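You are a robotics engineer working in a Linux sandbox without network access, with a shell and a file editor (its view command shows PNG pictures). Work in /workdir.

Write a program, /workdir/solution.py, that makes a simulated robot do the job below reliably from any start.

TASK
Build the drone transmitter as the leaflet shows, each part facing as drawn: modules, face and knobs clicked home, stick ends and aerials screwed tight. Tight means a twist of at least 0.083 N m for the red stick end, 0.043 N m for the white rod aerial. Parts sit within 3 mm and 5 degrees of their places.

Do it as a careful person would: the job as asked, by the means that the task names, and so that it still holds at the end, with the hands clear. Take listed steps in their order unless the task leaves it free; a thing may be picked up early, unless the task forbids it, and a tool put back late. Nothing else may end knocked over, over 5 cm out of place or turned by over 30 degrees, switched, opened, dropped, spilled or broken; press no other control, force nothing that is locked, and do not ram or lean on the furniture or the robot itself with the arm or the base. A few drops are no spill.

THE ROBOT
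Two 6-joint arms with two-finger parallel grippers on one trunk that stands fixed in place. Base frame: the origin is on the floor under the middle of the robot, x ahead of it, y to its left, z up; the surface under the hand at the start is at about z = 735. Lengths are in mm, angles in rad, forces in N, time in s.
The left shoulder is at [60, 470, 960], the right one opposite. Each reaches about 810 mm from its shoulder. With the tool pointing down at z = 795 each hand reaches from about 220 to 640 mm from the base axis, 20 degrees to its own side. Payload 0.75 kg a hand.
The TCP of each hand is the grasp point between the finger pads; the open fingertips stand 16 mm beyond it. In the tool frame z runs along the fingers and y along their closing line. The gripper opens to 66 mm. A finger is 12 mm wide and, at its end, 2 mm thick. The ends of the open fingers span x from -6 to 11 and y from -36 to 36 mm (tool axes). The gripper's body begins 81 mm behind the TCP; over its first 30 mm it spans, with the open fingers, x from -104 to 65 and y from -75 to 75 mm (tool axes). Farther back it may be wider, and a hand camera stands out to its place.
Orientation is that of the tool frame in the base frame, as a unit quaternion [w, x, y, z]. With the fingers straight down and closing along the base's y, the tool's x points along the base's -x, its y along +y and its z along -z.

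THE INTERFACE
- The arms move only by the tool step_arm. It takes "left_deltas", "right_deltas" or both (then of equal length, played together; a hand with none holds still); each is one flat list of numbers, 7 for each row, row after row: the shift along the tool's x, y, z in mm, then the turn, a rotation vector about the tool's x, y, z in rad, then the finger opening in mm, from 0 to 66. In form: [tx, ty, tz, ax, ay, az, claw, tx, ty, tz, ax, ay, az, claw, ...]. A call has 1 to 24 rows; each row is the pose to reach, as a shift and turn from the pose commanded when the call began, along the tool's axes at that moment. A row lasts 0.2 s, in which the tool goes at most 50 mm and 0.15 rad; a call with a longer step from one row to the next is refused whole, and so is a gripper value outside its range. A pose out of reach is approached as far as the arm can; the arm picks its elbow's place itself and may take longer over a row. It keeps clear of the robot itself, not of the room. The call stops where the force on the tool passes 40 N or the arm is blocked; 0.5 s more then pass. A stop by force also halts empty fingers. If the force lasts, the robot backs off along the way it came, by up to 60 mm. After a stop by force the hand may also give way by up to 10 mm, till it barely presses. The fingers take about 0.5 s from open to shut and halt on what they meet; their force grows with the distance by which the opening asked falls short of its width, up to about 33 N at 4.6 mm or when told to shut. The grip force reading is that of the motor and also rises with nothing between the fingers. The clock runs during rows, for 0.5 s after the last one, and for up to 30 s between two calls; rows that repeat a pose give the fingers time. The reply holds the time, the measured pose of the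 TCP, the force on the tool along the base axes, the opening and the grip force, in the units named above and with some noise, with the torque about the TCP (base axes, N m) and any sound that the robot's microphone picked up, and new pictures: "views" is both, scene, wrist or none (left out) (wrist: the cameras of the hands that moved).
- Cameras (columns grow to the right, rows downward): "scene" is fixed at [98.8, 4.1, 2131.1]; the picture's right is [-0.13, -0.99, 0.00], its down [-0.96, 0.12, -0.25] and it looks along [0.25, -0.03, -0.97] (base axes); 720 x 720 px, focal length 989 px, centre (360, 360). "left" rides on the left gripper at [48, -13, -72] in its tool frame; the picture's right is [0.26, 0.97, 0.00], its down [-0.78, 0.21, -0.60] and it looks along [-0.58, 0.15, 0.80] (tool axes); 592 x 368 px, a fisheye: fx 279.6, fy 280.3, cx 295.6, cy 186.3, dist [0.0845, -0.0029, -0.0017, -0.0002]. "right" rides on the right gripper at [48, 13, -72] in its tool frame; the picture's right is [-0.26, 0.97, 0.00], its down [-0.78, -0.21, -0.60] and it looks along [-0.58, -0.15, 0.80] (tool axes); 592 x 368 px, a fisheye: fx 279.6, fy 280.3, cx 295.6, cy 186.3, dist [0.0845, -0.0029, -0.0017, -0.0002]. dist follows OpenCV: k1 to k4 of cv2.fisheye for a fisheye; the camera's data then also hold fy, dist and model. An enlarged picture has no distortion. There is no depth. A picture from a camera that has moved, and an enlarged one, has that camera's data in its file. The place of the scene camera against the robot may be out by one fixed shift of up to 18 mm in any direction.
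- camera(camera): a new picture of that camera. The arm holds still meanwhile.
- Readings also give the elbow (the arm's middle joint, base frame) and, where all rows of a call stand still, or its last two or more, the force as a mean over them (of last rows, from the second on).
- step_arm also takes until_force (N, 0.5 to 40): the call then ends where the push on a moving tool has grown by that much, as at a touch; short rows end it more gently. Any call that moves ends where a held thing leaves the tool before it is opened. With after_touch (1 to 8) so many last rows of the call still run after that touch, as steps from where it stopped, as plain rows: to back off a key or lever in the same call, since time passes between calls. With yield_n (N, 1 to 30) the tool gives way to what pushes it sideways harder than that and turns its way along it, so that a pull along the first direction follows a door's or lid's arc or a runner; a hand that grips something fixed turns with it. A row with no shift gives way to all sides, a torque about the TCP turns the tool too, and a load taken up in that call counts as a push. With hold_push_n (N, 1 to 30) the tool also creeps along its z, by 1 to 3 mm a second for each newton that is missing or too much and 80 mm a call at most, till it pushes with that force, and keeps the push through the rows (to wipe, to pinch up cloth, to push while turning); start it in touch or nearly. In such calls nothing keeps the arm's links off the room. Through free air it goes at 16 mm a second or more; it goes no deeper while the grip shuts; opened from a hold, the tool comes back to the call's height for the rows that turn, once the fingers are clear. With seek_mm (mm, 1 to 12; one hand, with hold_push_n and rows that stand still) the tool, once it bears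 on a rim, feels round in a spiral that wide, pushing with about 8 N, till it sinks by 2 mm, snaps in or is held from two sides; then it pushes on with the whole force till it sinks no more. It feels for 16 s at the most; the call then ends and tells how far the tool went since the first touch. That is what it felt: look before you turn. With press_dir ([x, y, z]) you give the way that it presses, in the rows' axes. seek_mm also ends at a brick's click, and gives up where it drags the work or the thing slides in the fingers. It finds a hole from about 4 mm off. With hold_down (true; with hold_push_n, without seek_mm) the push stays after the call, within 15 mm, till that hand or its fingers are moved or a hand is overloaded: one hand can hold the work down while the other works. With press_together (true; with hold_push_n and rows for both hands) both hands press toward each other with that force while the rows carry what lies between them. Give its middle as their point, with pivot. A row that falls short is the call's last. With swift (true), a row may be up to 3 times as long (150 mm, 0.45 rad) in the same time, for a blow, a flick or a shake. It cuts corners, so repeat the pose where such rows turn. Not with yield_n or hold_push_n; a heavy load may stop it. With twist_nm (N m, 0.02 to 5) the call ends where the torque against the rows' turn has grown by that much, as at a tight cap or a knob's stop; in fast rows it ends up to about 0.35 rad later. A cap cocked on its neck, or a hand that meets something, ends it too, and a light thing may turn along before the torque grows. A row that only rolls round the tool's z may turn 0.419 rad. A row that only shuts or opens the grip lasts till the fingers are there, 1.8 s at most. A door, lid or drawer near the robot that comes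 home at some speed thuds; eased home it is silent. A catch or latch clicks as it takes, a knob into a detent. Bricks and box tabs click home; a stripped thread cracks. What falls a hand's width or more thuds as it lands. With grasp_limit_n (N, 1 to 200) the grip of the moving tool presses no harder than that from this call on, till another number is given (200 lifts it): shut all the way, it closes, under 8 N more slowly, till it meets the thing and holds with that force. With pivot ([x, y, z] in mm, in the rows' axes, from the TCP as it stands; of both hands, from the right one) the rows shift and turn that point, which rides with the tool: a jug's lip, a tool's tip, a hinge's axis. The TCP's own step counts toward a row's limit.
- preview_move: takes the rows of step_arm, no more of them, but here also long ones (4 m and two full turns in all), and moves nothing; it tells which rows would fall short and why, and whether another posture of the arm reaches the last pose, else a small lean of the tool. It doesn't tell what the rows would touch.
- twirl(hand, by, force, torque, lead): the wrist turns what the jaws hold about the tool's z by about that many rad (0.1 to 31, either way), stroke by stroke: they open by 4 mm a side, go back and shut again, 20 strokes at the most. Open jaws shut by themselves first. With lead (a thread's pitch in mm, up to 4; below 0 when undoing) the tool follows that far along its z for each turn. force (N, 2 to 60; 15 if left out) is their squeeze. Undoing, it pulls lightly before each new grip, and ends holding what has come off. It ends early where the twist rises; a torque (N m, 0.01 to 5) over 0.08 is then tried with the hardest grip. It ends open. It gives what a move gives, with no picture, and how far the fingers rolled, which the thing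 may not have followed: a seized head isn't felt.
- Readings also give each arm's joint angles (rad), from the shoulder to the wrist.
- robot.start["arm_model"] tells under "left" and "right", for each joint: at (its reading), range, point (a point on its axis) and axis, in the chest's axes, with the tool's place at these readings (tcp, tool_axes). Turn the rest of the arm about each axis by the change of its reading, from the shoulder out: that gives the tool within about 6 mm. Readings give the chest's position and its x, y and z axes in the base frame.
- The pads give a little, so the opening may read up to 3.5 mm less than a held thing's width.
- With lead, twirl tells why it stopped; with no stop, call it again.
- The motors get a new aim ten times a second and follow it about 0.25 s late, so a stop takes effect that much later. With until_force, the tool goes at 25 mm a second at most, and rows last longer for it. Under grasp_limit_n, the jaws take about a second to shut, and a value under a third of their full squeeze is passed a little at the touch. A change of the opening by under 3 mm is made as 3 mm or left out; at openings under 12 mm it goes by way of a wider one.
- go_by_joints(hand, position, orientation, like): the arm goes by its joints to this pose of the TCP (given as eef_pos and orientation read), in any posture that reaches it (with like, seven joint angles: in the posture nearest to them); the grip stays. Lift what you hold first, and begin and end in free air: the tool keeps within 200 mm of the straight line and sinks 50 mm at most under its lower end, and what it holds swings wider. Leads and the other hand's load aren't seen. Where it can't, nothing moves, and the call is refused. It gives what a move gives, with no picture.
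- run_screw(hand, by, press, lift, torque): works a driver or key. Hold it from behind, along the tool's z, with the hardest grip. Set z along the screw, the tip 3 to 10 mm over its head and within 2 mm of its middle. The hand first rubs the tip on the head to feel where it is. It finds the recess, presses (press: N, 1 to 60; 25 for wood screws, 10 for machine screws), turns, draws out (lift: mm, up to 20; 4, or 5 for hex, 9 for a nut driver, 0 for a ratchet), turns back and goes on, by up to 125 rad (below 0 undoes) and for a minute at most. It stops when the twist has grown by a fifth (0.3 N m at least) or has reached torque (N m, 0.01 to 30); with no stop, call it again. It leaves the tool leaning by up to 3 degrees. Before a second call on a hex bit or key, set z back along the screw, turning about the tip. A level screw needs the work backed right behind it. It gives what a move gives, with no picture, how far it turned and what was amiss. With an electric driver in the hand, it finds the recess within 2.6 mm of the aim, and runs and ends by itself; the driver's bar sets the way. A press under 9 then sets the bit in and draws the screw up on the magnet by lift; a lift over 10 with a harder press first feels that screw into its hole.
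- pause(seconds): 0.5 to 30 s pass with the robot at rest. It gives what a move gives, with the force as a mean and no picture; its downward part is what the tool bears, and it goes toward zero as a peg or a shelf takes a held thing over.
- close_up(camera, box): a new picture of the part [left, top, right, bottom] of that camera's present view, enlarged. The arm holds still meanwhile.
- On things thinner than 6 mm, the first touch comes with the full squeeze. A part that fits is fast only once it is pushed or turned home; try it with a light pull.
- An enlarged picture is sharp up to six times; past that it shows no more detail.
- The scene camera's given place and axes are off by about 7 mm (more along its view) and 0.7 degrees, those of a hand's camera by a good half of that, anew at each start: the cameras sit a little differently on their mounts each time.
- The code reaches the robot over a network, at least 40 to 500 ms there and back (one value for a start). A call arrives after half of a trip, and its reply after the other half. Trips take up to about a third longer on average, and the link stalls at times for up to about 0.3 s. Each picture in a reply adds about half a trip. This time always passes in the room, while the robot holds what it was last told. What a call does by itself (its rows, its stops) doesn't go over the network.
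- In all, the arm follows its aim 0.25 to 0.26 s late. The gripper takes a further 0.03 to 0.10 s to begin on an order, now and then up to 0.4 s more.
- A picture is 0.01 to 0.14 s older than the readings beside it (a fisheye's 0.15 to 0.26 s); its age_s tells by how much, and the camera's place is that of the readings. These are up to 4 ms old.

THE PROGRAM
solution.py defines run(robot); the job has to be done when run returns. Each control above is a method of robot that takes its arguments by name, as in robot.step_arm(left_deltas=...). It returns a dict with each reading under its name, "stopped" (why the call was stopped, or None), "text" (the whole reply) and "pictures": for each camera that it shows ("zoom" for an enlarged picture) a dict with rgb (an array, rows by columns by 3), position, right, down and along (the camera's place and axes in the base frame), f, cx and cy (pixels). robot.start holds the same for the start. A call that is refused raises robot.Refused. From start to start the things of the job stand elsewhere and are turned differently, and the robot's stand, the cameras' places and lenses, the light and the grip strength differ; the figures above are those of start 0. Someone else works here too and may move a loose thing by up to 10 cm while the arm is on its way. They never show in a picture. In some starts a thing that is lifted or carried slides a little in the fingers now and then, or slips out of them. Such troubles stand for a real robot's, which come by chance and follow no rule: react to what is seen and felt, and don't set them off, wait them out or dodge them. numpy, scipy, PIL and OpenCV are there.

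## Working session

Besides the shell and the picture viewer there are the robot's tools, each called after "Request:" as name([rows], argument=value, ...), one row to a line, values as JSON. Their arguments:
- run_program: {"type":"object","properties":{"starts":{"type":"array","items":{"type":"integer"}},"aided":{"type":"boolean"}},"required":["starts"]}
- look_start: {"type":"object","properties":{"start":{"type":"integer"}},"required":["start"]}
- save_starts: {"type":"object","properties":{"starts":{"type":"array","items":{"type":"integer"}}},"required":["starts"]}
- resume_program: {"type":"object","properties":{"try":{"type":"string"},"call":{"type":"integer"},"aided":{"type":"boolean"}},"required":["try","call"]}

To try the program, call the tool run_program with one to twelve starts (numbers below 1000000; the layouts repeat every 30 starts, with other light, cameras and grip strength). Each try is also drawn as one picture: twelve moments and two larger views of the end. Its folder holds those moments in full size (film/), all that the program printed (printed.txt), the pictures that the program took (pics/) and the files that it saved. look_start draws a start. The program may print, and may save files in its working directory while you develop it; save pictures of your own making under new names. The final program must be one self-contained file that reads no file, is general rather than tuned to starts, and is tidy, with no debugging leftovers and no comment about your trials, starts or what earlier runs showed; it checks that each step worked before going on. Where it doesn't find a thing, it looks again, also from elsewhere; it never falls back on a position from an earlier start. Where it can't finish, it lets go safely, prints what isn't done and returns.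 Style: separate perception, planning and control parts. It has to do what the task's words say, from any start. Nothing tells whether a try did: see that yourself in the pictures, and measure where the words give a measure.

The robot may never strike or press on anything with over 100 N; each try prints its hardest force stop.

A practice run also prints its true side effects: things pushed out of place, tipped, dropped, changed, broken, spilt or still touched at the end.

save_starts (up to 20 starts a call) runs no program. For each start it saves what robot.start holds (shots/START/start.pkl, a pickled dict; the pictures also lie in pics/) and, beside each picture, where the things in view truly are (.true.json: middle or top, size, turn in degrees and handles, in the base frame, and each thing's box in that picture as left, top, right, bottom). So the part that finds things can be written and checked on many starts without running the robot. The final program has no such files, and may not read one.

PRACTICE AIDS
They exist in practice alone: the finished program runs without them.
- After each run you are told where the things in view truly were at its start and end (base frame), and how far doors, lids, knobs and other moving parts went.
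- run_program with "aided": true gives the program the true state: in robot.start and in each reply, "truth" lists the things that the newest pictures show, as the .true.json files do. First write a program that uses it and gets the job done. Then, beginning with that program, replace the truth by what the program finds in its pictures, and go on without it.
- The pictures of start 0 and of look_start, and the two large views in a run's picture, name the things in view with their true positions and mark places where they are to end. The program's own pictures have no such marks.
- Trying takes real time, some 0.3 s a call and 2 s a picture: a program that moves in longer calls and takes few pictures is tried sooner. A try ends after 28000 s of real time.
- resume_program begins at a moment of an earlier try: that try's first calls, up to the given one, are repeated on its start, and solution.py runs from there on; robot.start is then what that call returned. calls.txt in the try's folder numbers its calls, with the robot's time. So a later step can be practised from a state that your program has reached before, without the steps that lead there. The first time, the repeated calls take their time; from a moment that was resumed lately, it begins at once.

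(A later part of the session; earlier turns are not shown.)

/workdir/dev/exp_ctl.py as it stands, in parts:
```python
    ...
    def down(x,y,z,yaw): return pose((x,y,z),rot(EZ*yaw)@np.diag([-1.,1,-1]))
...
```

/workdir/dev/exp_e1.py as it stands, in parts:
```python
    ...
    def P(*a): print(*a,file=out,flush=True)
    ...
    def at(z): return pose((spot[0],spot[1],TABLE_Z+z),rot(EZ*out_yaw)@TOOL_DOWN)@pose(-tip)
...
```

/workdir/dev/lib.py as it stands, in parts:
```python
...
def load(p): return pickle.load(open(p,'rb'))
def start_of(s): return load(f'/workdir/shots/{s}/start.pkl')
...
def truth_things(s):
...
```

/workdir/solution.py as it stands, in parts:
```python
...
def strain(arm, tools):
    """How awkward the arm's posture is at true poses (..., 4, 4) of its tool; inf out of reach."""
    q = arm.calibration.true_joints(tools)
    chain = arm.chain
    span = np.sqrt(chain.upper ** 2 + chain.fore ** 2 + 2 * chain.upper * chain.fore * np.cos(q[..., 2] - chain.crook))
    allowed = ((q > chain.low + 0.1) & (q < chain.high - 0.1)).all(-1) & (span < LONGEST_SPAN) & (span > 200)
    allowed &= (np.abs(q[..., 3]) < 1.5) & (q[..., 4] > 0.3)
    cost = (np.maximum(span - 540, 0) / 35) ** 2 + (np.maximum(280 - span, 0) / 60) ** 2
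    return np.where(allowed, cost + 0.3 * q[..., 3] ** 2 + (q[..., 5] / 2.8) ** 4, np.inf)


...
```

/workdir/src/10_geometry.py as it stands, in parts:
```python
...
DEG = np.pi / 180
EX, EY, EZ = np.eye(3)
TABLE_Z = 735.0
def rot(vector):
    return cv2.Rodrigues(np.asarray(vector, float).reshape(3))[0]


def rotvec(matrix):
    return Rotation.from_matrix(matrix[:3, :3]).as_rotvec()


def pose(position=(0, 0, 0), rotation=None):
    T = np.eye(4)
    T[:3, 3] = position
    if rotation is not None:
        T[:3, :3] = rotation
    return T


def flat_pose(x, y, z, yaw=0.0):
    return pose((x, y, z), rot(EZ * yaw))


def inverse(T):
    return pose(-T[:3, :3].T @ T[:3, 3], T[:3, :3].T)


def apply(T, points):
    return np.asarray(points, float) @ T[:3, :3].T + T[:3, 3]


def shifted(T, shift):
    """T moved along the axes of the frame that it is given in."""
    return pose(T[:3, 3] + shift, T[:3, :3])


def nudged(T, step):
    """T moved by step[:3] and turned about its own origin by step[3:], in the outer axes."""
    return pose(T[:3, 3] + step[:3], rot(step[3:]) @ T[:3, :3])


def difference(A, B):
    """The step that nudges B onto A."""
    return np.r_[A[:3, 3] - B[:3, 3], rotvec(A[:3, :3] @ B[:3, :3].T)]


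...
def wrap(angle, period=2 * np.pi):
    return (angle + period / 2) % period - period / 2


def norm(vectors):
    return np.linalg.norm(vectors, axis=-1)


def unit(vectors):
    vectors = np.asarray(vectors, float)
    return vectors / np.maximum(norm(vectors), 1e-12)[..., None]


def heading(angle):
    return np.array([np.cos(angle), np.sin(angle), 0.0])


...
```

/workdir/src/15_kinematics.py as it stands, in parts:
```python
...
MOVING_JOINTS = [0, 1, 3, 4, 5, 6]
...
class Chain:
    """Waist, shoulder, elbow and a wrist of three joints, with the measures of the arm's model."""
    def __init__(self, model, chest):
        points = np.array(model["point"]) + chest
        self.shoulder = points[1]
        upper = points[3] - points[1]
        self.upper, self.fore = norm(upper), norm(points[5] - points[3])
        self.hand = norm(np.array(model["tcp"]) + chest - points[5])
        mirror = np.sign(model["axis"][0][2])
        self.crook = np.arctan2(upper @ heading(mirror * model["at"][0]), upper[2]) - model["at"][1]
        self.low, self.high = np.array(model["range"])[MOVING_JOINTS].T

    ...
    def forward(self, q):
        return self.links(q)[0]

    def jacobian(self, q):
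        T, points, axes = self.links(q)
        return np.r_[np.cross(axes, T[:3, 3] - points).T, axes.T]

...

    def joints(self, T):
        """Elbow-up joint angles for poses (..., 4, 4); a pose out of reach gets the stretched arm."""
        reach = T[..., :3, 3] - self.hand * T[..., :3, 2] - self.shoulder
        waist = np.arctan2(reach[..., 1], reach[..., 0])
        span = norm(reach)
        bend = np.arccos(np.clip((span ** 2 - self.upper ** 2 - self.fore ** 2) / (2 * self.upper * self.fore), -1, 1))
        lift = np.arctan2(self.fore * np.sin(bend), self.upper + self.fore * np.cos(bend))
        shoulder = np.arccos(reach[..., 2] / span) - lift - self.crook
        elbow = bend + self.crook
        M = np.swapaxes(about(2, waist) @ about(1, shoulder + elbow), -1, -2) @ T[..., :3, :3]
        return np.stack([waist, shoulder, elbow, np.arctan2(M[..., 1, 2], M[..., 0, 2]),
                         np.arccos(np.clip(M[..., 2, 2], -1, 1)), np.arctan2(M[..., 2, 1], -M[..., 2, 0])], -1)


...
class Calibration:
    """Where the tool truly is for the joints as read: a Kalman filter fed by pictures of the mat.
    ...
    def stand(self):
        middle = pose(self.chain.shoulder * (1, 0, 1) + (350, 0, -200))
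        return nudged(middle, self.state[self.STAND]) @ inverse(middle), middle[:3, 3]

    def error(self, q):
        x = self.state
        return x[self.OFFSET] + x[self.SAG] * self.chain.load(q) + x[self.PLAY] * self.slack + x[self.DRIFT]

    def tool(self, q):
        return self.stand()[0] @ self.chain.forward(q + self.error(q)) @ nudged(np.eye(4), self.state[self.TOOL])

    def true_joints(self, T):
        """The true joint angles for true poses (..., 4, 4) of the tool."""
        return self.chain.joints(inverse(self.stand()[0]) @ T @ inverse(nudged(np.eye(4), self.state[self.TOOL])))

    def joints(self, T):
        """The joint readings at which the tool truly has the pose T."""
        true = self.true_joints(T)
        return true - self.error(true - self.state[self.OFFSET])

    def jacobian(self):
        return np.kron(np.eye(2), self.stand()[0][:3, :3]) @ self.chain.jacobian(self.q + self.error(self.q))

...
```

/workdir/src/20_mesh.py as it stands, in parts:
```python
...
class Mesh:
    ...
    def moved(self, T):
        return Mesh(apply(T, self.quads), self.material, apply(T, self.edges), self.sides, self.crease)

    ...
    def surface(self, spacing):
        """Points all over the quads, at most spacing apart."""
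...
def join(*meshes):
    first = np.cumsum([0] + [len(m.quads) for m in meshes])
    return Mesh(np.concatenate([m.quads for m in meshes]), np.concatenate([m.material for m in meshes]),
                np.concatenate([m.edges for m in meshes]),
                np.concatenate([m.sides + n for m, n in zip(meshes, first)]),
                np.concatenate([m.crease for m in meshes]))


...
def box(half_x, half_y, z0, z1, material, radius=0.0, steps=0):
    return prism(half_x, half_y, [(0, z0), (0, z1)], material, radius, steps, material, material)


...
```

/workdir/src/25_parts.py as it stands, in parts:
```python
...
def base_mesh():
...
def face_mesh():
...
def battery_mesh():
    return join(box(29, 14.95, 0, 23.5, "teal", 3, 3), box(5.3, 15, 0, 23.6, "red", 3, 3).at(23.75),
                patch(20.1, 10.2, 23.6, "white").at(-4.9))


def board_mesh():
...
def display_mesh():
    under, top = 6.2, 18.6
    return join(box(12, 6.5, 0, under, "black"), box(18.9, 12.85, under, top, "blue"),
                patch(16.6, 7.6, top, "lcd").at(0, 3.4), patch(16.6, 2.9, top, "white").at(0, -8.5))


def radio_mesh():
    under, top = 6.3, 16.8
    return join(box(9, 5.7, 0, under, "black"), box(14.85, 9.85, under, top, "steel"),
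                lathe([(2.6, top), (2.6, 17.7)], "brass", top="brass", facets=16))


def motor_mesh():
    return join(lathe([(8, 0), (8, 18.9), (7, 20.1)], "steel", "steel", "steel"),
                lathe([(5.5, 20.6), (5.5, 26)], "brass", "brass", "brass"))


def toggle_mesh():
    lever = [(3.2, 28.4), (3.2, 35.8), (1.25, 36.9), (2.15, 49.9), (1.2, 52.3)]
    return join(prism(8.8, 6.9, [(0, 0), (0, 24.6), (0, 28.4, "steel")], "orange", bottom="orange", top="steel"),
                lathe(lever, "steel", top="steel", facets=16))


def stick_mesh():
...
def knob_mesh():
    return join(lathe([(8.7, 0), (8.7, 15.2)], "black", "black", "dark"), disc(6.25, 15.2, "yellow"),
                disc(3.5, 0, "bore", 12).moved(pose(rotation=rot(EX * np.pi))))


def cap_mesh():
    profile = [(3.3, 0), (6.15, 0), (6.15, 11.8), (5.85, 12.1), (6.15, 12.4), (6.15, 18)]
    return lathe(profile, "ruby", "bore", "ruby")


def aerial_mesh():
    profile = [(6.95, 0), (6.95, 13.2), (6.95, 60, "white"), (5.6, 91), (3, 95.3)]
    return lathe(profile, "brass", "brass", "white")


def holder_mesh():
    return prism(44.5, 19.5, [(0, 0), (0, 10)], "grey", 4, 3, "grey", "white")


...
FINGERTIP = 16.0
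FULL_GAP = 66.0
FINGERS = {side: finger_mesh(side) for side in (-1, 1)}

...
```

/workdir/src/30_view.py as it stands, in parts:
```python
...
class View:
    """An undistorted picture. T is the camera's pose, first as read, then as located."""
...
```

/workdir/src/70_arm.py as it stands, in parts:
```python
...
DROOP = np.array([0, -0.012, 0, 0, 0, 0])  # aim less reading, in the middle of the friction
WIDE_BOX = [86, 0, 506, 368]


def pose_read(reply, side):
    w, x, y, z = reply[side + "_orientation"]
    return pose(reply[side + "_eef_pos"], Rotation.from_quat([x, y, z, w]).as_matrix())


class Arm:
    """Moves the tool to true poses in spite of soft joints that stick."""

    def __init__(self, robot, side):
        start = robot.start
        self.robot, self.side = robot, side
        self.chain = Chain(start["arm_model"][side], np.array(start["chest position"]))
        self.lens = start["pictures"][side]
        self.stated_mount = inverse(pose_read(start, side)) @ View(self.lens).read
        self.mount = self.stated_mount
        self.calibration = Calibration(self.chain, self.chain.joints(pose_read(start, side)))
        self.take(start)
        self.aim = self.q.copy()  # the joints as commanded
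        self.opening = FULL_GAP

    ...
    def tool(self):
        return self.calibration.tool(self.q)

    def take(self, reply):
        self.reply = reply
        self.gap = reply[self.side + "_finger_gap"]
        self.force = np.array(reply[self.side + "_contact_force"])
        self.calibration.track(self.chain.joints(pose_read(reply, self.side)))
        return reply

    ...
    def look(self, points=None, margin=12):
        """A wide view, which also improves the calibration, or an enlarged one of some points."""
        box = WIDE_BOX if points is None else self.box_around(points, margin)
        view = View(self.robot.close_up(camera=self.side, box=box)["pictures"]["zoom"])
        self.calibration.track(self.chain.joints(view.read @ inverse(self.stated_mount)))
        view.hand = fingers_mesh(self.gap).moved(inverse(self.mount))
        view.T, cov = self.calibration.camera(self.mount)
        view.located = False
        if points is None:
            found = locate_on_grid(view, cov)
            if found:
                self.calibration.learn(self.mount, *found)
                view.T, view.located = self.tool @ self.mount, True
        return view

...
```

```bash
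cd /workdir && cat runs/012_*/log.txt | cut -c1-200
```

```text
mount True
spot [ 387.5 -217.5] 79.90699
hover    pos [ 0.1  0.8 20.5] F [-5.2  0.2 -0.3] lead [-1.4  0.4  0.6  4.7  2.9 -6.7] tau [-0.13 -0.86 -1.99  0.05 -0.8   0.03] 
touch    pos [1.6 1.1 0.3] F [1.6 0.3 6.6] lead [-1.1 17.  11.6 -9.8 -5.  -1.8] tau [-0.1   2.8   1.75 -0.07  0.1  -0.02] 
half     pos [1.9 1.1 0.1] F [ 4.2  0.8 16.2] lead [ -0.5  31.   13.7 -11.1   1.7  -0.1] tau [-0.29  7.13  4.62 -0.22  0.52 -0.02] 
base     pos [ 1.9  1.  -0. ] F [ 3.9  0.3 19.5] lead [ -3.7  43.5  19.5  -0.6   2.2 -11.5] tau [-0.14  8.6   5.32 -0.1   0.63  0.03] 
j1 +1    pos [ 1.9  1.1 -0.1] F [ 1.8  0.2 23.2] lead [ -3.9  55.1  19.8  -0.6   2.3 -11.7] tau [-0.07  9.77  5.24 -0.12  0.32 -0.02] 
j1 +0    pos [ 1.9  1.1 -0. ] F [ 2.5  0.5 20. ] lead [ -3.9  43.3  19.8  -0.6   2.1 -11.7] tau [-0.21  8.8   5.11 -0.07  0.66  0.02] 
j1 -1    pos [1.8 1.1 0. ] F [ 4.8  1.1 14.7] lead [-2.6 31.3 20.2 -4.7  0.3 -7.2] tau [-0.42  6.99  4.92 -0.23  0.96 -0.02] 
j1 +0    pos [1.8 1.1 0. ] F [ 2.6  1.  16.9] lead [-2.6 43.3 20.2 -4.7  0.3 -7.2] tau [-0.4   7.59  4.57 -0.14  0.69  0.  ] 
j2 +1    pos [ 1.9  1.  -0. ] F [ 9.8  0.3 22. ] lead [-2.5 42.9 32.6 -4.8  0.3 -7. ] tau [-0.05 10.75  8.26 -0.14  1.74 -0.01] 
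j2 +0    pos [ 1.9  1.  -0. ] F [ 3.4 -0.2 18.8] lead [-2.5 42.9 20.6 -4.8  0.3 -7. ] tau [0.08 8.55 5.31 0.01 0.87 0.01] 
j2 -1    pos [ 1.9  1.1 -0. ] F [-3.5  0.4 16.6] lead [-2.7 42.8  8.8 -4.7  0.2 -7.2] tau [-0.21  6.2   1.91 -0.14 -0.51 -0.  ] 
j2 +0    pos [1.9 1.2 0. ] F [ 7.7 -0.4 19. ] lead [-1.5 43.4 20.  -7.9  1.  -3.6] tau [0.15 9.11 6.78 0.04 1.32 0.04] 
j4 +1    pos [1.9 1.2 0. ] F [ 6.3  0.5 16.1] lead [-1.5 43.4 20.  -7.9 13.  -3.6] tau [-0.12  8.14  6.11 -0.17  1.54 -0.04] 
j4 +0    pos [1.9 1.2 0. ] F [ 4.4  0.6 15.5] lead [-1.5 43.4 20.  -7.9  1.  -3.6] tau [-0.22  7.27  4.95 -0.1   0.93  0.01] 
j4 -1    pos [ 1.9  1.1 -0. ] F [ 2.   0.5 20.4] lead [ -1.4  43.   20.3  -7.9 -10.9  -3.5] tau [-0.15  8.53  4.65 -0.19  0.22 -0.04] 
j4 +0    pos [ 1.9  1.1 -0. ] F [ 6.9  1.1 20.7] lead [-2.5 42.9 20.6 -4.8  0.3 -7. ] tau [-0.4   9.66  6.79 -0.28  1.18 -0.04] 
j3 +1    pos [ 1.8  1.2 -0.1] F [ 3.9 -1.5 20. ] lead [-1.  44.5 17.7  1.9  4.8 -3.2] tau [0.51 8.83 5.44 0.21 0.67 0.1 ] 
j3 +0    pos [ 1.8  1.1 -0.1] F [ 3.2  0.2 19.1] lead [ -0.6  44.4  17.8 -10.1   4.8  -2.8] tau [-0.11  8.42  5.09 -0.02  0.67  0.04] 
j3 -1    pos [ 1.8  1.2 -0.2] F [ 6.4  1.7 21.5] lead [ -1.9  43.9  18.3 -19.    4.1  -4.7] tau [-0.56  9.87  6.71 -0.41  1.07 -0.12] 
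j3 +0    pos [ 1.8  1.2 -0.2] F [ 0.9  0.9 20.7] lead [-1.9 43.9 18.3 -7.   4.1 -4.7] tau [-0.41  8.81  4.63 -0.11  0.41  0.03] 
j0 +1    pos [ 1.8  1.2 -0.1] F [ 1.5 -0.8 20.1] lead [ 6.1 44.2 18.3 -7.   3.8 -4.7] tau [ 0.35  8.63  4.69  0.04  0.46 -0.02] 
j0 +0    pos [ 1.8  1.2 -0.1] F [ 0.2  0.8 17. ] lead [-1.5 43.4 20.  -8.   1.  -1.7] tau [-0.35  7.19  3.65 -0.11  0.29  0.03] 
j0 -1    pos [ 1.7  1.2 -0.1] F [-0.2  2.2 16. ] lead [ -8.4  43.8  19.1 -11.1   2.1  -0. ] tau [-1.01  6.76  3.35 -0.25  0.27  0.09] 
j0 +0    pos [ 1.7  1.1 -0.2] F [ 1.   1.  18.9] lead [-2.5 42.9 20.6 -4.8  0.3 -7. ] tau [-0.39  7.89  4.09 -0.24  0.18 -0.04] 
off      pos [ 1.6  1.2 -0. ] F [-3.1  1.3  8.2] lead [-2.8 18.7  8.5 -4.7 -0.3 -7.4] tau [-0.58  2.91  0.49 -0.16 -0.43  0.02] 
mount True
spot [ 347.5 -217.5] 72.90699
hover    pos [-0.3  0.7 17.1] F [-0.5  0.  -0.3] lead [ 1.7 -2.   0.7  2.  -5.9 -3.1] tau [-0.01 -0.39 -0.45  0.01 -0.28 -0.01] 
touch    pos [-0.1 -1.8 -0.4] F [-9.3 -0.9  7.8] lead [ 4.6 17.   0.6 -5.  -5.   5. ] tau [ 0.33  1.12 -2.6   0.01 -1.8  -0.03] 
half     pos [-0.1 -1.9 -0.5] F [-3.1 -1.  16.8] lead [ 3.8 29.   7.6 -2.1 -6.4 -0.6] tau [ 0.42  5.52  1.42  0.14 -0.91 -0.04] 
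base     pos [-0.2 -2.  -0.5] F [-4.4 -1.1 24.8] lead [ 4.  41.6 13.3 -2.1 -6.2 -0.4] tau [ 0.37  8.65  2.61  0.27 -0.86  0.03] 
j1 +1    pos [-0.1 -2.  -0.5] F [-7.5 -1.4 29.3] lead [ 2.5 53.9 12.6  2.3 -4.9 -5.5] tau [ 0.48  9.83  2.17  0.21 -1.39  0.01] 
j1 +0    pos [ 0.  -2.  -0.5] F [-5.1 -0.6 27.3] lead [ 3.6 42.4 11.7 -0.7 -3.6 -2.1] tau [ 0.22  9.37  2.67  0.17 -1.09  0.  ] 
j1 -1    pos [ 0.  -1.8 -0.5] F [-4.9 -0.4 21.1] lead [ 5.  30.  12.7 -5.  -5.1  2.8] tau [ 0.11  7.23  1.82  0.17 -0.87  0.03] 
j1 +0    pos [-0.  -1.8 -0.5] F [-0.4 -0.7 26.1] lead [ 4.  41.6 13.3 -2.1 -6.2 -0.4] tau [ 0.31  9.64  4.24  0.17 -0.43 -0.02] 
j2 +1    pos [-0.2 -1.8 -0.6] F [ 5.3 -1.7 26.4] lead [ 3.5 44.7 19.3 -0.7  2.9 -2.4] tau [ 0.66 11.27  7.13  0.44  1.08 -0.  ] 
j2 +0    pos [-0.2 -1.8 -0.6] F [-4.8 -1.3 20.6] lead [ 3.3 44.6  7.6 -0.7  2.8 -2.6] tau [ 0.53  6.97  1.71  0.16 -0.89 -0.04] 
j2 -1    pos [-0.4 -2.  -0.7] F [-11.2  -1.   22. ] lead [ 2.5 41.9  0.6  2.3 -4.9 -5.5] tau [ 0.33  6.23 -0.81  0.07 -2.14 -0.02] 
j2 +0    pos [-0.4 -1.9 -0.7] F [-3.1 -1.8 26.7] lead [ 4.  41.6 13.3 -2.1 -6.2 -0.4] tau [ 0.72  9.43  3.29  0.33 -0.86 -0.02] 
j4 +1    pos [-0.4 -1.9 -0.7] F [-1.1 -1.  23.4] lead [ 2.3 42.  12.3  2.3  7.2 -5.7] tau [ 0.42  9.05  4.04  0.16  0.03 -0.05] 
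j4 +0    pos [-0.4 -1.7 -0.6] F [-3.1 -1.2 23.3] lead [ 5.  42.  12.7 -5.  -5.1  2.8] tau [ 0.5   8.19  2.74  0.22 -0.78 -0.06] 
j4 -1    pos [-0.3 -1.8 -0.7] F [-4.3 -0.4 31.8] lead [  4.8  42.3  11.4  -3.6 -14.3   1.4] tau [ 0.12 10.83  3.37  0.19 -1.38  0.03] 
j4 +0    pos [-0.4 -1.9 -0.6] F [-2.2 -1.4 30.9] lead [ 3.6 42.4 11.7 -0.7 -3.6 -2.1] tau [ 0.55 11.26  4.47  0.31 -0.64 -0.  ] 
j3 +1    pos [-0.3 -1.8 -0.6] F [-4.5 -2.6 27.5] lead [ 4.6 42.7 11.1  8.4 -2.4  1.2] tau [ 0.86  9.52  2.89  0.55 -1.04  0.13] 
j3 +0    pos [-0.3 -1.8 -0.6] F [-2.6 -1.8 26.3] lead [ 4.6 42.7 11.1 -3.6 -2.4  1.2] tau [ 0.63  9.31  3.38  0.37 -0.79  0.04] 
j3 -1    pos [-0.4 -1.9 -0.7] F [-4.6 -0.  25. ] lead [ 2.5 41.9 12.6 -9.7 -4.9 -5.5] tau [ 0.1   8.68  2.55 -0.07 -0.91 -0.12] 
j3 +0    pos [-0.4 -1.9 -0.6] F [-2.8 -1.7 27.3] lead [ 3.4 42.2 12.  -0.7 -3.8 -2.2] tau [ 0.63  9.73  3.54  0.35 -0.79  0.01] 
j0 +1    pos [-0.5 -1.8 -0.7] F [-5.2 -3.2 23.5] lead [11.6 41.6 13.3 -2.1 -6.2 -0.8] tau [ 1.34  8.12  2.13  0.36 -0.92 -0.13] 
j0 +0    pos [-0.5 -1.8 -0.6] F [ 0.5 -2.7 23.7] lead [ 3.8 41.8 13.  -2.1 -6.1 -0.6] tau [ 1.    8.93  4.22  0.52 -0.24  0.04] 
j0 -1    pos [-0.4 -1.9 -0.6] F [-0.8  0.8 22.3] lead [-4.4 42.4 11.7 -0.7 -3.6 -2.1] tau [-0.37  8.17  3.47  0.07 -0.41  0.06] 
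j0 +0    pos [-0.2 -1.9 -0.6] F [ 0.2 -0.8 24.6] lead [ 3.1 43.  10.4  0.8 -1.1 -3.9] tau [ 0.31  9.2   4.25  0.25 -0.27  0.  ] 
off      pos [-0.3 -1.7 -0.6] F [-4.1 -2.5 10.9] lead [ 4.2 17.7 -0.9 -3.6 -2.4  0.9] tau [ 0.87  3.48  0.31  0.35 -0.69  0.04] 
```

```bash
cd /workdir && cat > /tmp/h.py <<'EOF'
exec(open('/workdir/dev/lib.py').read())
np.set_printoptions(precision=1)
for side in ('right','left'):
    D=[]
    for s in range(20):
        st=start_of(s); ch=Chain(st['arm_model'][side],np.array(st['chest position']))
        q=ch.joints(pose_read(st,side)); r=np.array(st[side+'_joint angles'])[MOVING_JOINTS]
        m=np.sign(st['arm_model'][side]['axis'][0][2]); r=r*[m,1,1,m,1,m]
        D.append((q-r)*1000)
    D=np.array(D); print(side,m,D.mean(0),D.std(0))
st=start_of(1); ch=Chain(st['arm_model']['right'],np.array(st['chest position']))
for p,o,r in (([385.1,-215.2,752.3],[0.012,0.008,1.0,0.019],[0.658,0.565,1.876,0.026,0.656,0.651]),([391.1,-210.5,752.6],[0.02,0.001,0.999,0.025],[0.658,0.574,1.859,0.024,0.649,0.641]),([387.1,-215.2,752.2],[0.011,0.006,1.0,0.02],[0.653,0.571,1.864,0.031,0.667,0.639]),([382.5,-215.8,751.9],[0.005,0.009,1.0,0.019],[0.656,0.567,1.876,0.038,0.668,0.641])):
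    T=pose_read({'r_eef_pos':p,'r_orientation':o},'r'); print((ch.joints(T)-r)*1000, difference(T,ch.forward(np.array(r)))*[1,1,1,1000,1000,1000])
print(st['right_eef_pos'],st['right_orientation'],st['right_joint angles'],st['pictures']['right']['position'],st['pictures']['right']['right'])
EOF
python3 /tmp/h.py; head -c 1500 runs/012_start1/calls.txt
```

```text
right 1.0 [ 0.  -0.4  1.1 -0.6 -1.3  0.7] [0.8 1.1 1.4 1.1 1.4 1. ]
left -1.0 [-0.2 -1.7  3.2  0.9 -2.2 -0.8] [ 0.7  5.8 11.2  0.8  6.2  0.8]
[-0.4  0.6 -0.7 -1.4  2.5  3.5] [-0.1 -0.4 -0.1 -2.1  1.5 -2.7]
[-0.3 -0.9  0.1  1.  -1.8 -0.7] [ 0.4  0.3  0.4  2.  -1.7 -0.3]
[ 0.2 -1.6  3.9 -1.5 -4.4  3.3] [-0.3 -0.4 -0.1  0.5 -2.2 -2.1]
[ 0.1 -1.   0.3  0.3  0.4  3.4] [-0.   0.1  0.4  0.4 -0.  -3.5]
[263.5, -121.4, 1074.7] [-0.003, 0.0, 1.0, -0.005] [1.042, 0.162, 0.0, 1.314, 0.0, 1.676, 1.04] [ 215.6 -107.9 1147.7] [ 0.3  1.  -0. ]
1 2.7 s step_arm
2 4.7 s step_arm
3 4.9 s close_up
4 5.4 s close_up
5 7.0 s step_arm
6 7.3 s close_up
7 9.0 s step_arm
8 11.2 s step_arm
9 11.5 s close_up
10 12.9 s step_arm
11 13.9 s step_arm
12 14.9 s step_arm
13 16.0 s step_arm
14 17.0 s step_arm
15 18.1 s step_arm
16 19.1 s step_arm
17 20.0 s step_arm
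18 21.1 s step_arm
19 21.4 s close_up
20 24.0 s step_arm
21 25.3 s step_arm
22 26.8 s step_arm
23 28.1 s step_arm
24 29.5 s step_arm
25 30.9 s step_arm
26 32.3 s step_arm
27 33.7 s step_arm
28 35.1 s step_arm
29 36.5 s step_arm
30 37.9 s step_arm
31 39.3 s step_arm
32 40.7 s step_arm
33 42.0 s step_arm
34 43.4 s step_arm
35 44.8 s step_arm
36 46.2 s step_arm
37 47.6 s step_arm
38 49.0 s step_arm
39 50.4 s step_arm
40 51.8 s step_arm
41 53.2 s step_arm
42 54.6 s step_arm
43 56.0 s step_arm
44 57.6 s step_arm
```

```bash
cd /workdir
python3 - <<'EOF'
s=open('src/15_kinematics.py').read()
s=s.replace('''        self.crook =''','''        self.signs = np.array([mirror, 1, 1, mirror, 1, mirror])
        self.crook =''')
s=s.replace('''    def joints(self, T):
        """Elbow-up''','''    def refine(self, q, T):
        """The joint angles that best suit both their coarse readings and the tool's pose as read."""
        J = self.jacobian(q)
        weighted = J.T / np.repeat([0.08, 0.0015], 3) ** 2
        return q + np.linalg.solve(weighted @ J + np.eye(6) / 0.0008 ** 2, weighted @ difference(T, self.forward(q)))

    def joints(self, T):
        """Elbow-up''')
s=s.replace('''    def joints(self, T):
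        """The joint readings at which''','''    def true_tool(self, true_joints):
        return self.stand()[0] @ self.chain.forward(true_joints) @ nudged(np.eye(4), self.state[self.TOOL])

    def joints(self, T):
        """The joint readings at which''')
s=s.replace('''        return self.stand()[0] @ self.chain.forward(q + self.error(q)) @ nudged(np.eye(4), self.state[self.TOOL])
''','''        return self.true_tool(q + self.error(q))
''')
s=s.replace('''    def error(self, q):''','''    def share_stand(self, other):
        """Takes over what the other arm has learnt about the stand."""
        self.state[self.STAND] = other.state[self.STAND]
        self.cov[self.STAND, self.STAND] = other.cov[self.STAND, self.STAND] + np.diag(self.SPREAD[self.STAND] / 10) ** 2

    def error(self, q):''')
open('src/15_kinematics.py','w').write(s)

s=open('src/25_parts.py').read()
s=s.replace("FULL_GAP = 66.0\n","PINCH = np.array([2.5, 0, FINGERTIP - 4])  # the middle of a grip, in the tool's frame\nFULL_GAP = 66.0\n")
open('src/25_parts.py','w').write(s)
EOF
cat > src/27_kinds.py <<'EOF'


@dataclass(eq=False)
class Kind:
    """A kind of part: its shape, the ways to hold it, and how it goes into the transmitter."""
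    name: str
    mesh: Mesh
    period: float  # the turn about z after which it looks the same; 0 if it is round
    grips: list = ()  # (spot between the fingers, closing direction or None for any level one, width, cost)
    seats: list = ()  # its poses in the base's frame
    depth: float = 7.9  # how far above its seat it meets what guides it
    clicks: bool = False
    twist: float = 0.0  # the least twist (N m) with which it is screwed tight
    lies: bool = False  # it is found on its side

    @cached_property
    def middle(self):
        return (self.mesh.low + self.mesh.high) / 2

    @cached_property
    def radius(self):
        return norm(self.mesh.quads.reshape(-1, 3)[:, :2]).max()

    @cached_property
    def hull(self):
        corners = self.mesh.quads.reshape(-1, 3)
        return corners[ConvexHull(corners).vertices]

    @cached_property
    def skin(self):
        return self.mesh.surface(max(6.0, self.radius / 6))

    @cached_property
    def turns(self):
        """The turns about z that leave it looking the same."""
        return np.array([flat_pose(0, 0, 0, yaw) for yaw in np.arange(0, 2 * np.pi - 1e-6, self.period or 15 * DEG)])

    @cached_property
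    def rests(self):
        """The ways it can lie, as rotations with the yaw after which they repeat; the usual one first."""
        sides = [(rot(EY * np.pi / 2) @ rot(EZ * turn), 2 * np.pi)
                 for turn in np.arange(0, max(self.period, 1) - 0.1, np.pi / 2)]
        upright, over = [(np.eye(3), self.period)], [(rot(EX * np.pi), self.period)]
        if self.radius > 45:
            return upright
        return sides + upright + over if self.lies else upright + sides + over

    def resting(self, middle, rotation):
        """Its pose on the table with its middle over a point."""
        return pose((*(middle - rotation @ self.middle)[:2], TABLE_Z - (self.hull @ rotation[2]).min()), rotation)

    @cached_property
    def holds(self):
        """All poses of the tool in the part's frame that grip it, with the widths and costs of these grips."""
        tools, widths, costs = [], [], []
        for spot, closing, width, cost in self.grips:
            ways = [heading(k * 15 * DEG) for k in range(24)] if closing is None else [closing, -closing]
            for way, lean in itertools.product(ways, np.arange(-16, 16) * np.pi / 16):
                R = rot(way * lean) @ np.c_[np.cross(EZ, way), way, -EZ]
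                tools.append(pose(spot - R @ PINCH, R))
                widths.append(width)
                costs.append(cost)
        return np.array(tools), np.array(widths), np.array(costs)


def box_grips(z, size_x, size_y):
    return [((0, 0, z), EY, size_y, 0.0), ((0, 0, z), EX, size_x, 0.3 if size_x < 50 else 1.5)]


def both_sides(x, y, z):
    return [pose((-x, y, z)), pose((x, y, z))]


BASE = Kind("base", base_mesh(), 2 * np.pi, [((0, 68.5, 14), EY, 3, 0.5), ((0, -68.5, 19), EY, 3, 2.0)]
            + [((side * 83.5, y, 14), EX, 3, 0.5) for side in (-1, 1) for y in (-41, 41)]
            + [((side * 40, 83, 11), EX, 22, 0.0) for side in (-1, 1)])
BATTERY = Kind("battery", battery_mesh(), 2 * np.pi, box_grips(19, 58, 30), [pose((0, -47, 6))])
BOARD = Kind("board", board_mesh(), 2 * np.pi,
             [((0, 0, 9), EX, 45.7, 0.0), ((0, -18, 15.5), EY, 20, 1.5), ((0, 19, 15.5), EY, 18, 1.5)],
             [pose((0, 14, 6))], depth=14)
RADIO = Kind("radio module", radio_mesh(), np.pi, box_grips(13, 29.7, 19.7), [pose((0, 33, 15.9))], 6, clicks=True)
DISPLAY = Kind("display module", display_mesh(), 2 * np.pi, box_grips(14, 37.8, 25.7), [pose((0, -4, 15.9))], 6,
               clicks=True)
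MOTOR = Kind("motor", motor_mesh(), 0, [((0, 0, 16), None, 16, 0.0)], both_sides(56, -43, 6))
TOGGLE = Kind("toggle switch", toggle_mesh(), np.pi, box_grips(21, 17.6, 13.8), both_sides(56, 51, 6))
STICK = Kind("stick unit", stick_mesh(), np.pi, box_grips(22, 43.5, 39.5), both_sides(52, 8, 6))
FACE = Kind("face", face_mesh(), 2 * np.pi, [((0, 25, 26), EY, 23.6, 0.0), ((0, 25, 26), EX, 15.6, 1.0)],
            [pose((0, 0, 20))], 5.6, clicks=True)
KNOB = Kind("knob", knob_mesh(), 0, [((0, 0, 9), None, 17.4, 0.0)], both_sides(27, 52, 39), 8, clicks=True)
CAP = Kind("stick end", cap_mesh(), 0, [((0, 0, 10), None, 12.3, 0.0)], both_sides(52, 8, 49.5), 10.2, twist=0.083,
           lies=True)
AERIAL = Kind("aerial", aerial_mesh(), 0, [((0, 0, 42), None, 13.9, 0.0)], both_sides(40, 81, 18.8), 9, twist=0.043)
HOLDER = Kind("aerial holder", holder_mesh(), np.pi)
HOLDER_SEATS = both_sides(22.5, 0, 10)
FULL_HOLDER = Kind("holder with aerials", join(HOLDER.mesh, *map(AERIAL.mesh.moved, HOLDER_SEATS)), np.pi)
LEAFLET_ORDER = [BATTERY, BOARD, RADIO, DISPLAY, MOTOR, TOGGLE, STICK, FACE, KNOB, CAP, AERIAL]
KINDS = [BASE, HOLDER] + LEAFLET_ORDER


@dataclass(eq=False)
class Thing:
    kind: Kind
    T: np.ndarray

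    @property
    def mesh(self):
        return self.kind.mesh.moved(self.T)

    @property
    def middle(self):
        return apply(self.T, self.kind.middle)

    @property
    def upright(self):
        return self.T[2, 2] > 0.95
EOF
cat > src/60_plan.py <<'EOF'


# =============================================================================
# Planning: room for the hand, postures, ways
# =============================================================================

TOOL_DOWN = np.diag([-1.0, 1.0, -1.0])
LONGEST_SPAN = 599.0
MOST_LEAN = 57 * DEG
CARRY_HEIGHT = 66.0


def hand_points():
    """Points all over the shut hand and the track of its tips, and the side to which each moves as it opens."""
    body = join(box(30, 75, -111, -81, "finger"), box(14, 25, -111, -62, "finger").at(52),
                box(61, 30, -145, -88, "finger").at(-61), box(40, 45, -230, -111, "finger")).surface(20)
    fine, coarse = FINGERS[1].surface(3.5), FINGERS[1].surface(9)
    track = [(x, 0, z) for x in (-1, 3, 8) for z in range(-40, 16, 10)]
    finger = np.r_[fine[fine[:, 2] > 4], coarse[coarse[:, 2] <= 4], track]
    return np.r_[finger, finger * (1, -1, 1), body], np.repeat([1, -1, 0], [len(finger), len(finger), len(body)])


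HAND_POINTS, HAND_SIDES = hand_points()


def hand_at(tools, openings):
    """The hand's points for poses (n, 4, 4) of the tool and openings of the fingers."""
    points = HAND_POINTS + np.multiply.outer(np.outer(openings, HAND_SIDES) / 2, EY)
    return points @ tools[:, :3, :3].transpose(0, 2, 1) + tools[:, None, :3, 3]


class Terrain:
    """The height of some things over a square of the table."""

    def __init__(self, things, middle, half=170, cell=1.0):
        self.low, self.cell = middle[:2] - half, cell
        self.heights = np.zeros((int(2 * half / cell),) * 2, np.float32)
        meshes = [thing.mesh for thing in things if np.abs(thing.middle - middle)[:2].max() < half + 115]
        quads = np.concatenate([mesh.quads[mesh.normals[:, 2] > 0.01] for mesh in meshes] + [np.zeros((0, 4, 3))])
        tops = quads[..., 2].max(1) - TABLE_Z
        corners = np.round(8 * ((quads[..., :2] - self.low) / cell - 0.5))[..., ::-1].astype(np.int32)
        for k in np.argsort(tops):
            cv2.fillConvexPoly(self.heights, np.ascontiguousarray(corners[k]), float(tops[k]), shift=3)

    def under(self, points, margin):
        """The greatest height within a margin beside each point."""
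        size = 2 * round(margin / self.cell) + 1
        heights = cv2.dilate(self.heights, cv2.getStructuringElement(cv2.MORPH_ELLIPSE, (size, size)))
        cells = np.floor((points[..., :2] - self.low) / self.cell).astype(int)
        inside = ((cells >= 0) & (cells < len(heights))).all(-1)
        return heights[cells[..., 0] * inside, cells[..., 1] * inside] * inside

    def touches(self, points, margin):
        """Whether any of each row of points comes within a margin of a thing."""
        heights = self.under(points, margin)
        return ((heights > 0) & (points[..., 2] - TABLE_Z < heights + min(margin, 2.5))).any(-1)

    def crowding(self, points):
        """A cost for each row of points: inf where they hit something, 0 with ample room."""
        steps = ((7, 0.2), (4, 0.8), (2, 3.0), (0.4, np.inf))
        return sum(np.where(self.touches(points, margin), cost, 0) for margin, cost in steps)


def lean_of(tools):
    return np.arccos(np.clip(-tools[..., 2, 2], -1, 1))


def strain(arm, tools):
    """How awkward the arm's posture is at true poses (..., 4, 4) of its tool; inf out of reach."""
    q = arm.calibration.true_joints(tools)
    chain = arm.chain
    span = np.sqrt(chain.upper ** 2 + chain.fore ** 2 + 2 * chain.upper * chain.fore * np.cos(q[..., 2] - chain.crook))
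    allowed = ((q > chain.low + 0.12) & (q < chain.high - 0.12)).all(-1) & (span < LONGEST_SPAN) & (span > 200)
    allowed &= (np.abs(q[..., 3]) < 1.5) & (q[..., 4] > 0.3)
    cost = (np.maximum(span - 540, 0) / 35) ** 2 + (np.maximum(280 - span, 0) / 60) ** 2
    return np.where(allowed, cost + 0.3 * q[..., 3] ** 2 + (q[..., 5] / 2.8) ** 4, np.inf)


def viewpoint(arm, target, distance, facing=None):
    """A pose of the tool from which its camera sees a point from above, clear of the fingers, or None.

    facing is the level direction from the camera's side of the hand to the fingers, if it matters.
    """
    outward = np.arctan2(*(target - arm.chain.shoulder)[1::-1])
    yaws = outward + np.arange(-150, 151, 30) * DEG if facing is None else facing + np.arange(-20, 21, 20) * DEG
    sight = unit([-0.26, -0.07 * np.sign(arm.mount[1, 3]), 0.96])
    tools, costs = [], []
    for yaw, lean in itertools.product(yaws, np.arange(-10, 51, 5) * DEG):
        R = rot(heading(outward - np.pi / 2) * lean) @ rot(EZ * yaw) @ TOOL_DOWN
        tools.append(pose(target - R @ (distance * sight + arm.mount[:3, 3]), R))
        costs.append((np.arccos(-(R @ sight)[2]) / (25 * DEG)) ** 2 + 0.3 * norm(rotvec(R @ arm.tool[:3, :3].T)))
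    costs = costs + strain(arm, np.array(tools))
    return tools[np.argmin(costs)] if np.isfinite(costs.min()) else None


def backed(tool, height):
    """The tool drawn back along its fingers until it is so much higher."""
    return shifted(tool, tool[:3, 2] * height / tool[2, 2])


def route(arm, goal, things):
    """Poses from the tool to a goal: straight up, across above everything on the way, straight down."""
    first, last = arm.calibration.true_joints(np.array([arm.tool, goal]))
    count = 2 + int(max(norm(goal[:3, 3] - arm.tool[:3, 3]) / 30, np.abs(last - first).max() / 0.2))
    tools = np.array([arm.calibration.true_tool(q) for q in np.linspace(first, last, count)])
    points = hand_at(tools, np.full(count, max(arm.gap, arm.opening)))
    if arm.load:
        points = np.concatenate([points, [apply(T @ arm.grasp, arm.load.kind.skin) for T in tools]], 1)
    terrain = Terrain(things, (tools[0, :3, 3] + tools[-1, :3, 3]) / 2, 600, 5.0)
    floor = np.maximum(terrain.under(points, 25) + 16, CARRY_HEIGHT)
    lifts = np.maximum((TABLE_Z + floor - points[..., 2]).max(1), 0)
    lifts = np.max([np.roll(np.pad(lifts, 2), k)[2:-2] for k in range(-2, 3)], 0)
    return [shifted(T, EZ * lift) for T, lift in zip(tools, lifts)] + [goal]
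EOF
cat > src/62_grasps.py <<'EOF'


# =============================================================================
# Planning: how to take a part, and where to put it
# =============================================================================

RELEASE_ROOM = 7.0  # how much wider than a part the fingers open to let go of it


@dataclass
class Holds:
    """Ways to grip one thing: the tool in the thing's frame, widths, openings on the way there, and costs."""
    tools: np.ndarray
    widths: np.ndarray
    openings: np.ndarray
    costs: np.ndarray

    def __getitem__(self, index):
        return Holds(self.tools[index], self.widths[index], self.openings[index], self.costs[index])


def ways_to_take(arm, thing, things, most_lean=np.pi):
    """The holds with which an arm can take a thing where it lies; most_lean is against the thing's own axis."""
    tools, widths, costs = thing.kind.holds
    placed = thing.T @ tools
    keep = (np.abs(placed[:, 2, 1]) < 0.13) & (lean_of(placed) < MOST_LEAN) & (lean_of(tools) < most_lean + 0.01)
    placed, widths, costs = (np.concatenate([x[keep]] * 2) for x in (placed, widths, costs))
    tight = np.repeat([False, True], keep.sum())
    openings = np.minimum(widths + np.where(tight, 8, 15), FULL_GAP)
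    placed[:, 2, 3] += np.maximum(TABLE_Z + 1.5 - hand_at(placed, openings)[..., 2].min(1), 0)
    costs = costs + 1.5 * tight + (lean_of(placed) / (35 * DEG)) ** 2
    costs += np.maximum(strain(arm, placed), strain(arm, np.array([backed(T, 70) for T in placed]).reshape(-1, 4, 4)))
    points = hand_at(placed, openings)
    costs += Terrain([other for other in things if other is not thing], thing.middle).crowding(points)
    costs[Terrain([thing], thing.middle).touches(points, 0.4)] = np.inf
    return Holds(inverse(thing.T) @ placed, widths, openings, costs)[np.isfinite(costs)]


def leaving_costs(arm, tools, widths, terrain):
    """The cost of letting go of a part at poses (n, 4, 4) of the tool."""
    costs = strain(arm, tools)
    rounded = np.c_[np.round(tools[:, :3].reshape(-1, 12), 1), widths] + 0.0
    reached = np.flatnonzero(np.isfinite(costs))
    _, first, same = np.unique(rounded[reached], axis=0, return_index=True, return_inverse=True)
    points = hand_at(tools[reached[first]], np.minimum(widths[reached[first]] + RELEASE_ROOM, FULL_GAP))
    costs[reached] += terrain.crowding(points)[same.ravel()]
    return costs


def seating_costs(arm, kind, seat, tools, widths, things):
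    """For each hold (rows) and each of the part's like turns (columns), the cost of seating it so."""
    placed = (seat @ kind.turns)[None] @ tools[:, None]
    costs = leaving_costs(arm, placed.reshape(-1, 4, 4), np.repeat(widths, len(kind.turns)), Terrain(things, seat[:3, 3]))
    return costs.reshape(placed.shape[:2]) + (lean_of(tools)[:, None] / (14 * DEG)) ** 2


def plan_fitting(arm, thing, seat, things):
    """The best hold with which an arm takes a thing straight to its seat, or None."""
    kind = thing.kind
    if not thing.upright:
        return None
    holds = ways_to_take(arm, thing, things, 0 if kind.twist else 35 * DEG)
    if len(holds.costs) == 0:
        return None
    others = [other for other in things if other is not thing]
    holds.costs += seating_costs(arm, kind, seat, holds.tools, holds.widths, others).min(1)
    return holds[holds.costs.argmin()] if np.isfinite(holds.costs.min()) else None
EOF
python3 - <<'EOF'
s=open('/workdir/src/70_arm.py').read()
s=s.replace('''        self.stated_mount = inverse(pose_read(start, side)) @ View(self.lens).read
        self.mount = self.stated_mount
        self.calibration = Calibration(self.chain, self.chain.joints(pose_read(start, side)))
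        self.take(start)
''','''        self.calibration = Calibration(self.chain, self.joints_read(start))
        self.take(start)
        self.mount = self.stated_mount = inverse(self.chain.forward(self.q)) @ View(self.lens).read
        self.load, self.grasp = None, None  # the thing in the fingers, and its pose in the tool's frame
''')
s=s.replace('''    def take(self, reply):''','''    def joints_read(self, reply):
        w, x, y, z = reply[self.side + "_orientation"]
        return self.chain.refine(np.array(reply[self.side + "_joint angles"])[MOVING_JOINTS] * self.chain.signs,
                                 pose(reply[self.side + "_eef_pos"], Rotation.from_quat([x, y, z, w]).as_matrix()))

    def take(self, reply):''')
s=s.replace("self.calibration.track(self.chain.joints(pose_read(reply, self.side)))","self.calibration.track(self.joints_read(reply))")
s=s.replace("self.calibration.track(self.chain.joints(view.read @ inverse(self.stated_mount)))","self.calibration.track(self.chain.refine(self.q, view.read @ inverse(self.stated_mount)))")
a=s.index("def pose_read"); b=s.index("class Arm")
s=s[:a]+s[b:]
s=s.replace("WIDE_BOX =","GIVE = 1e-3 / np.array([110, 200, 250, 30, 55, 20])  # rad of lead for each N mm of torque\nWIDE_BOX =")
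open('/workdir/src/70_arm.py','w').write(s)
EOF
cat >> dev/lib.py <<'EOF'
class FakeRobot:
    def __init__(self,s): self.start=start_of(s)
def fake_arms(s): r=FakeRobot(s); return {h:Arm(r,h) for h in ('right','left')}
def full_truth(s):
    T=truth_things(s); a=[t for t in T if t.kind is AERIAL][0]
    H=a.T@pose((22.5,0,-10)); T+=[Thing(HOLDER,H),Thing(AERIAL,H@HOLDER_SEATS[1])]
    return T
EOF
cat > /tmp/h.py <<'EOF'
exec(open('/workdir/dev/lib.py').read())
print(len(HAND_POINTS))
for s in range(20):
    A=fake_arms(s); T=full_truth(s); out=[]; t0=time.time()
    for t in T:
        if t.kind is HOLDER: continue
        c=[ways_to_take(a,t,T) for a in A.values()]; c=[h.costs.min() if len(h.costs) else np.inf for h in c]
        if min(c)>2: out.append('%s(%d,%d) %.1f/%.1f'%(t.kind.name,*t.T[:2,3],*c))
    print(s,round(time.time()-t0,1),out)
EOF
python3 /tmp/h.py
```

```text
1087
0 2.1 []
1 2.0 ['stick unit(614,57) inf/inf']
2 2.0 []
3 2.0 []
4 2.2 ['motor(620,44) inf/4.4']
5 2.0 ['stick end(530,-8) inf/inf']
6 1.9 ['toggle switch(565,4) inf/3.4', 'knob(642,-106) 2.1/inf']
7 2.0 []
8 2.0 []
9 1.9 ['radio module(620,124) inf/inf']
10 2.0 ['board(598,137) inf/inf', 'stick unit(648,-30) inf/inf', 'display module(678,186) inf/inf']
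11 2.0 ['board(654,274) inf/inf']
12 2.1 ['battery(607,-58) 3.2/inf', 'display module(692,221) inf/3.4']
13 2.1 ['display module(628,-55) inf/inf']
14 2.0 ['stick unit(637,-111) 3.2/inf', 'toggle switch(672,147) inf/2.5']
15 2.0 ['stick end(626,-49) inf/inf']
16 1.9 []
17 2.0 []
18 1.9 []
19 1.9 ['stick unit(620,68) inf/inf']
```

```bash
cd /workdir && cat > /tmp/h.py <<'EOF'
exec(open('/workdir/dev/lib.py').read())
A=fake_arms(0); print(A['right'].chain.low,A['right'].chain.high,A['right'].chain.crook)
for s,x in ((1,614),(5,530),(9,620),(10,598),(10,648),(10,678),(11,654),(13,628),(15,626),(19,620)):
    A=fake_arms(s); T=full_truth(s); t=min(T,key=lambda t:abs(t.T[0,3]-x)+100*(t.kind in(BASE,FACE)))
    a=min(A.values(),key=lambda a:norm(a.chain.shoulder-t.middle)); d=t.middle-a.chain.shoulder
    tools,w,c=t.kind.holds; P=t.T@tools; k=(np.abs(P[:,2,1])<0.13)&(lean_of(P)<MOST_LEAN); P=P[k]
    q=a.calibration.true_joints(P); wr=norm(P[:,:3,3]-200*P[:,:3,2]-a.chain.shoulder); i=wr.argmin()
    alone=ways_to_take(a,t,[t])
    print(s,t.kind.name,a.side,'D',norm(d[:2]).round(),'off',round(wrap(np.arctan2(P[i,1,2],P[i,0,2])-np.arctan2(d[1],d[0]))/DEG),'span',wr[i].round(),q[i],'alone',alone.costs.min() if len(alone.costs) else None)
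EOF
python3 /tmp/h.py
```

```text
[-3.05 -1.82  0.03 -3.05 -1.83 -3.05] [3.05 1.22 3.11 3.05 2.2  3.05] 0.1959517254606832
1 stick unit left D 691.0 off -40 span 574.0 [-0.44  1.2   0.85 -1.2   0.78 -1.45] alone None
5 stick end right D 656.0 off 69 span 622.0 [0.53 1.49 0.2  0.79 1.4  1.58] alone None
9 radio module left D 658.0 off -14 span 498.0 [-0.46  0.97  1.41 -2.16  0.34 -0.76] alone 1.0198637375825332
10 board left D 633.0 off -35 span 494.0 [-0.37  0.96  1.43 -1.64  0.64 -0.96] alone 2.386561446530719
10 stick unit right D 734.0 off 41 span 618.0 [0.45 1.52 0.2  0.94 0.95 1.84] alone None
10 display module left D 680.0 off 42 span 568.0 [-0.64  1.19  0.9   1.24  0.79  1.38] alone None
11 board left D 626.0 off 7 span 457.0 [-0.33  0.87  1.63  2.81  0.36  0.24] alone None
13 display module right D 703.0 off -18 span 546.0 [ 0.73  1.11  1.09 -1.56  0.35 -1.34] alone None
15 stick end right D 700.0 off -48 span 604.0 [ 0.87  1.48  0.34 -1.02  1.02 -1.64] alone None
19 stick unit left D 689.0 off -33 span 556.0 [-0.44  1.13  1.01 -1.32  0.63 -1.39] alone 3.281640203174416
```

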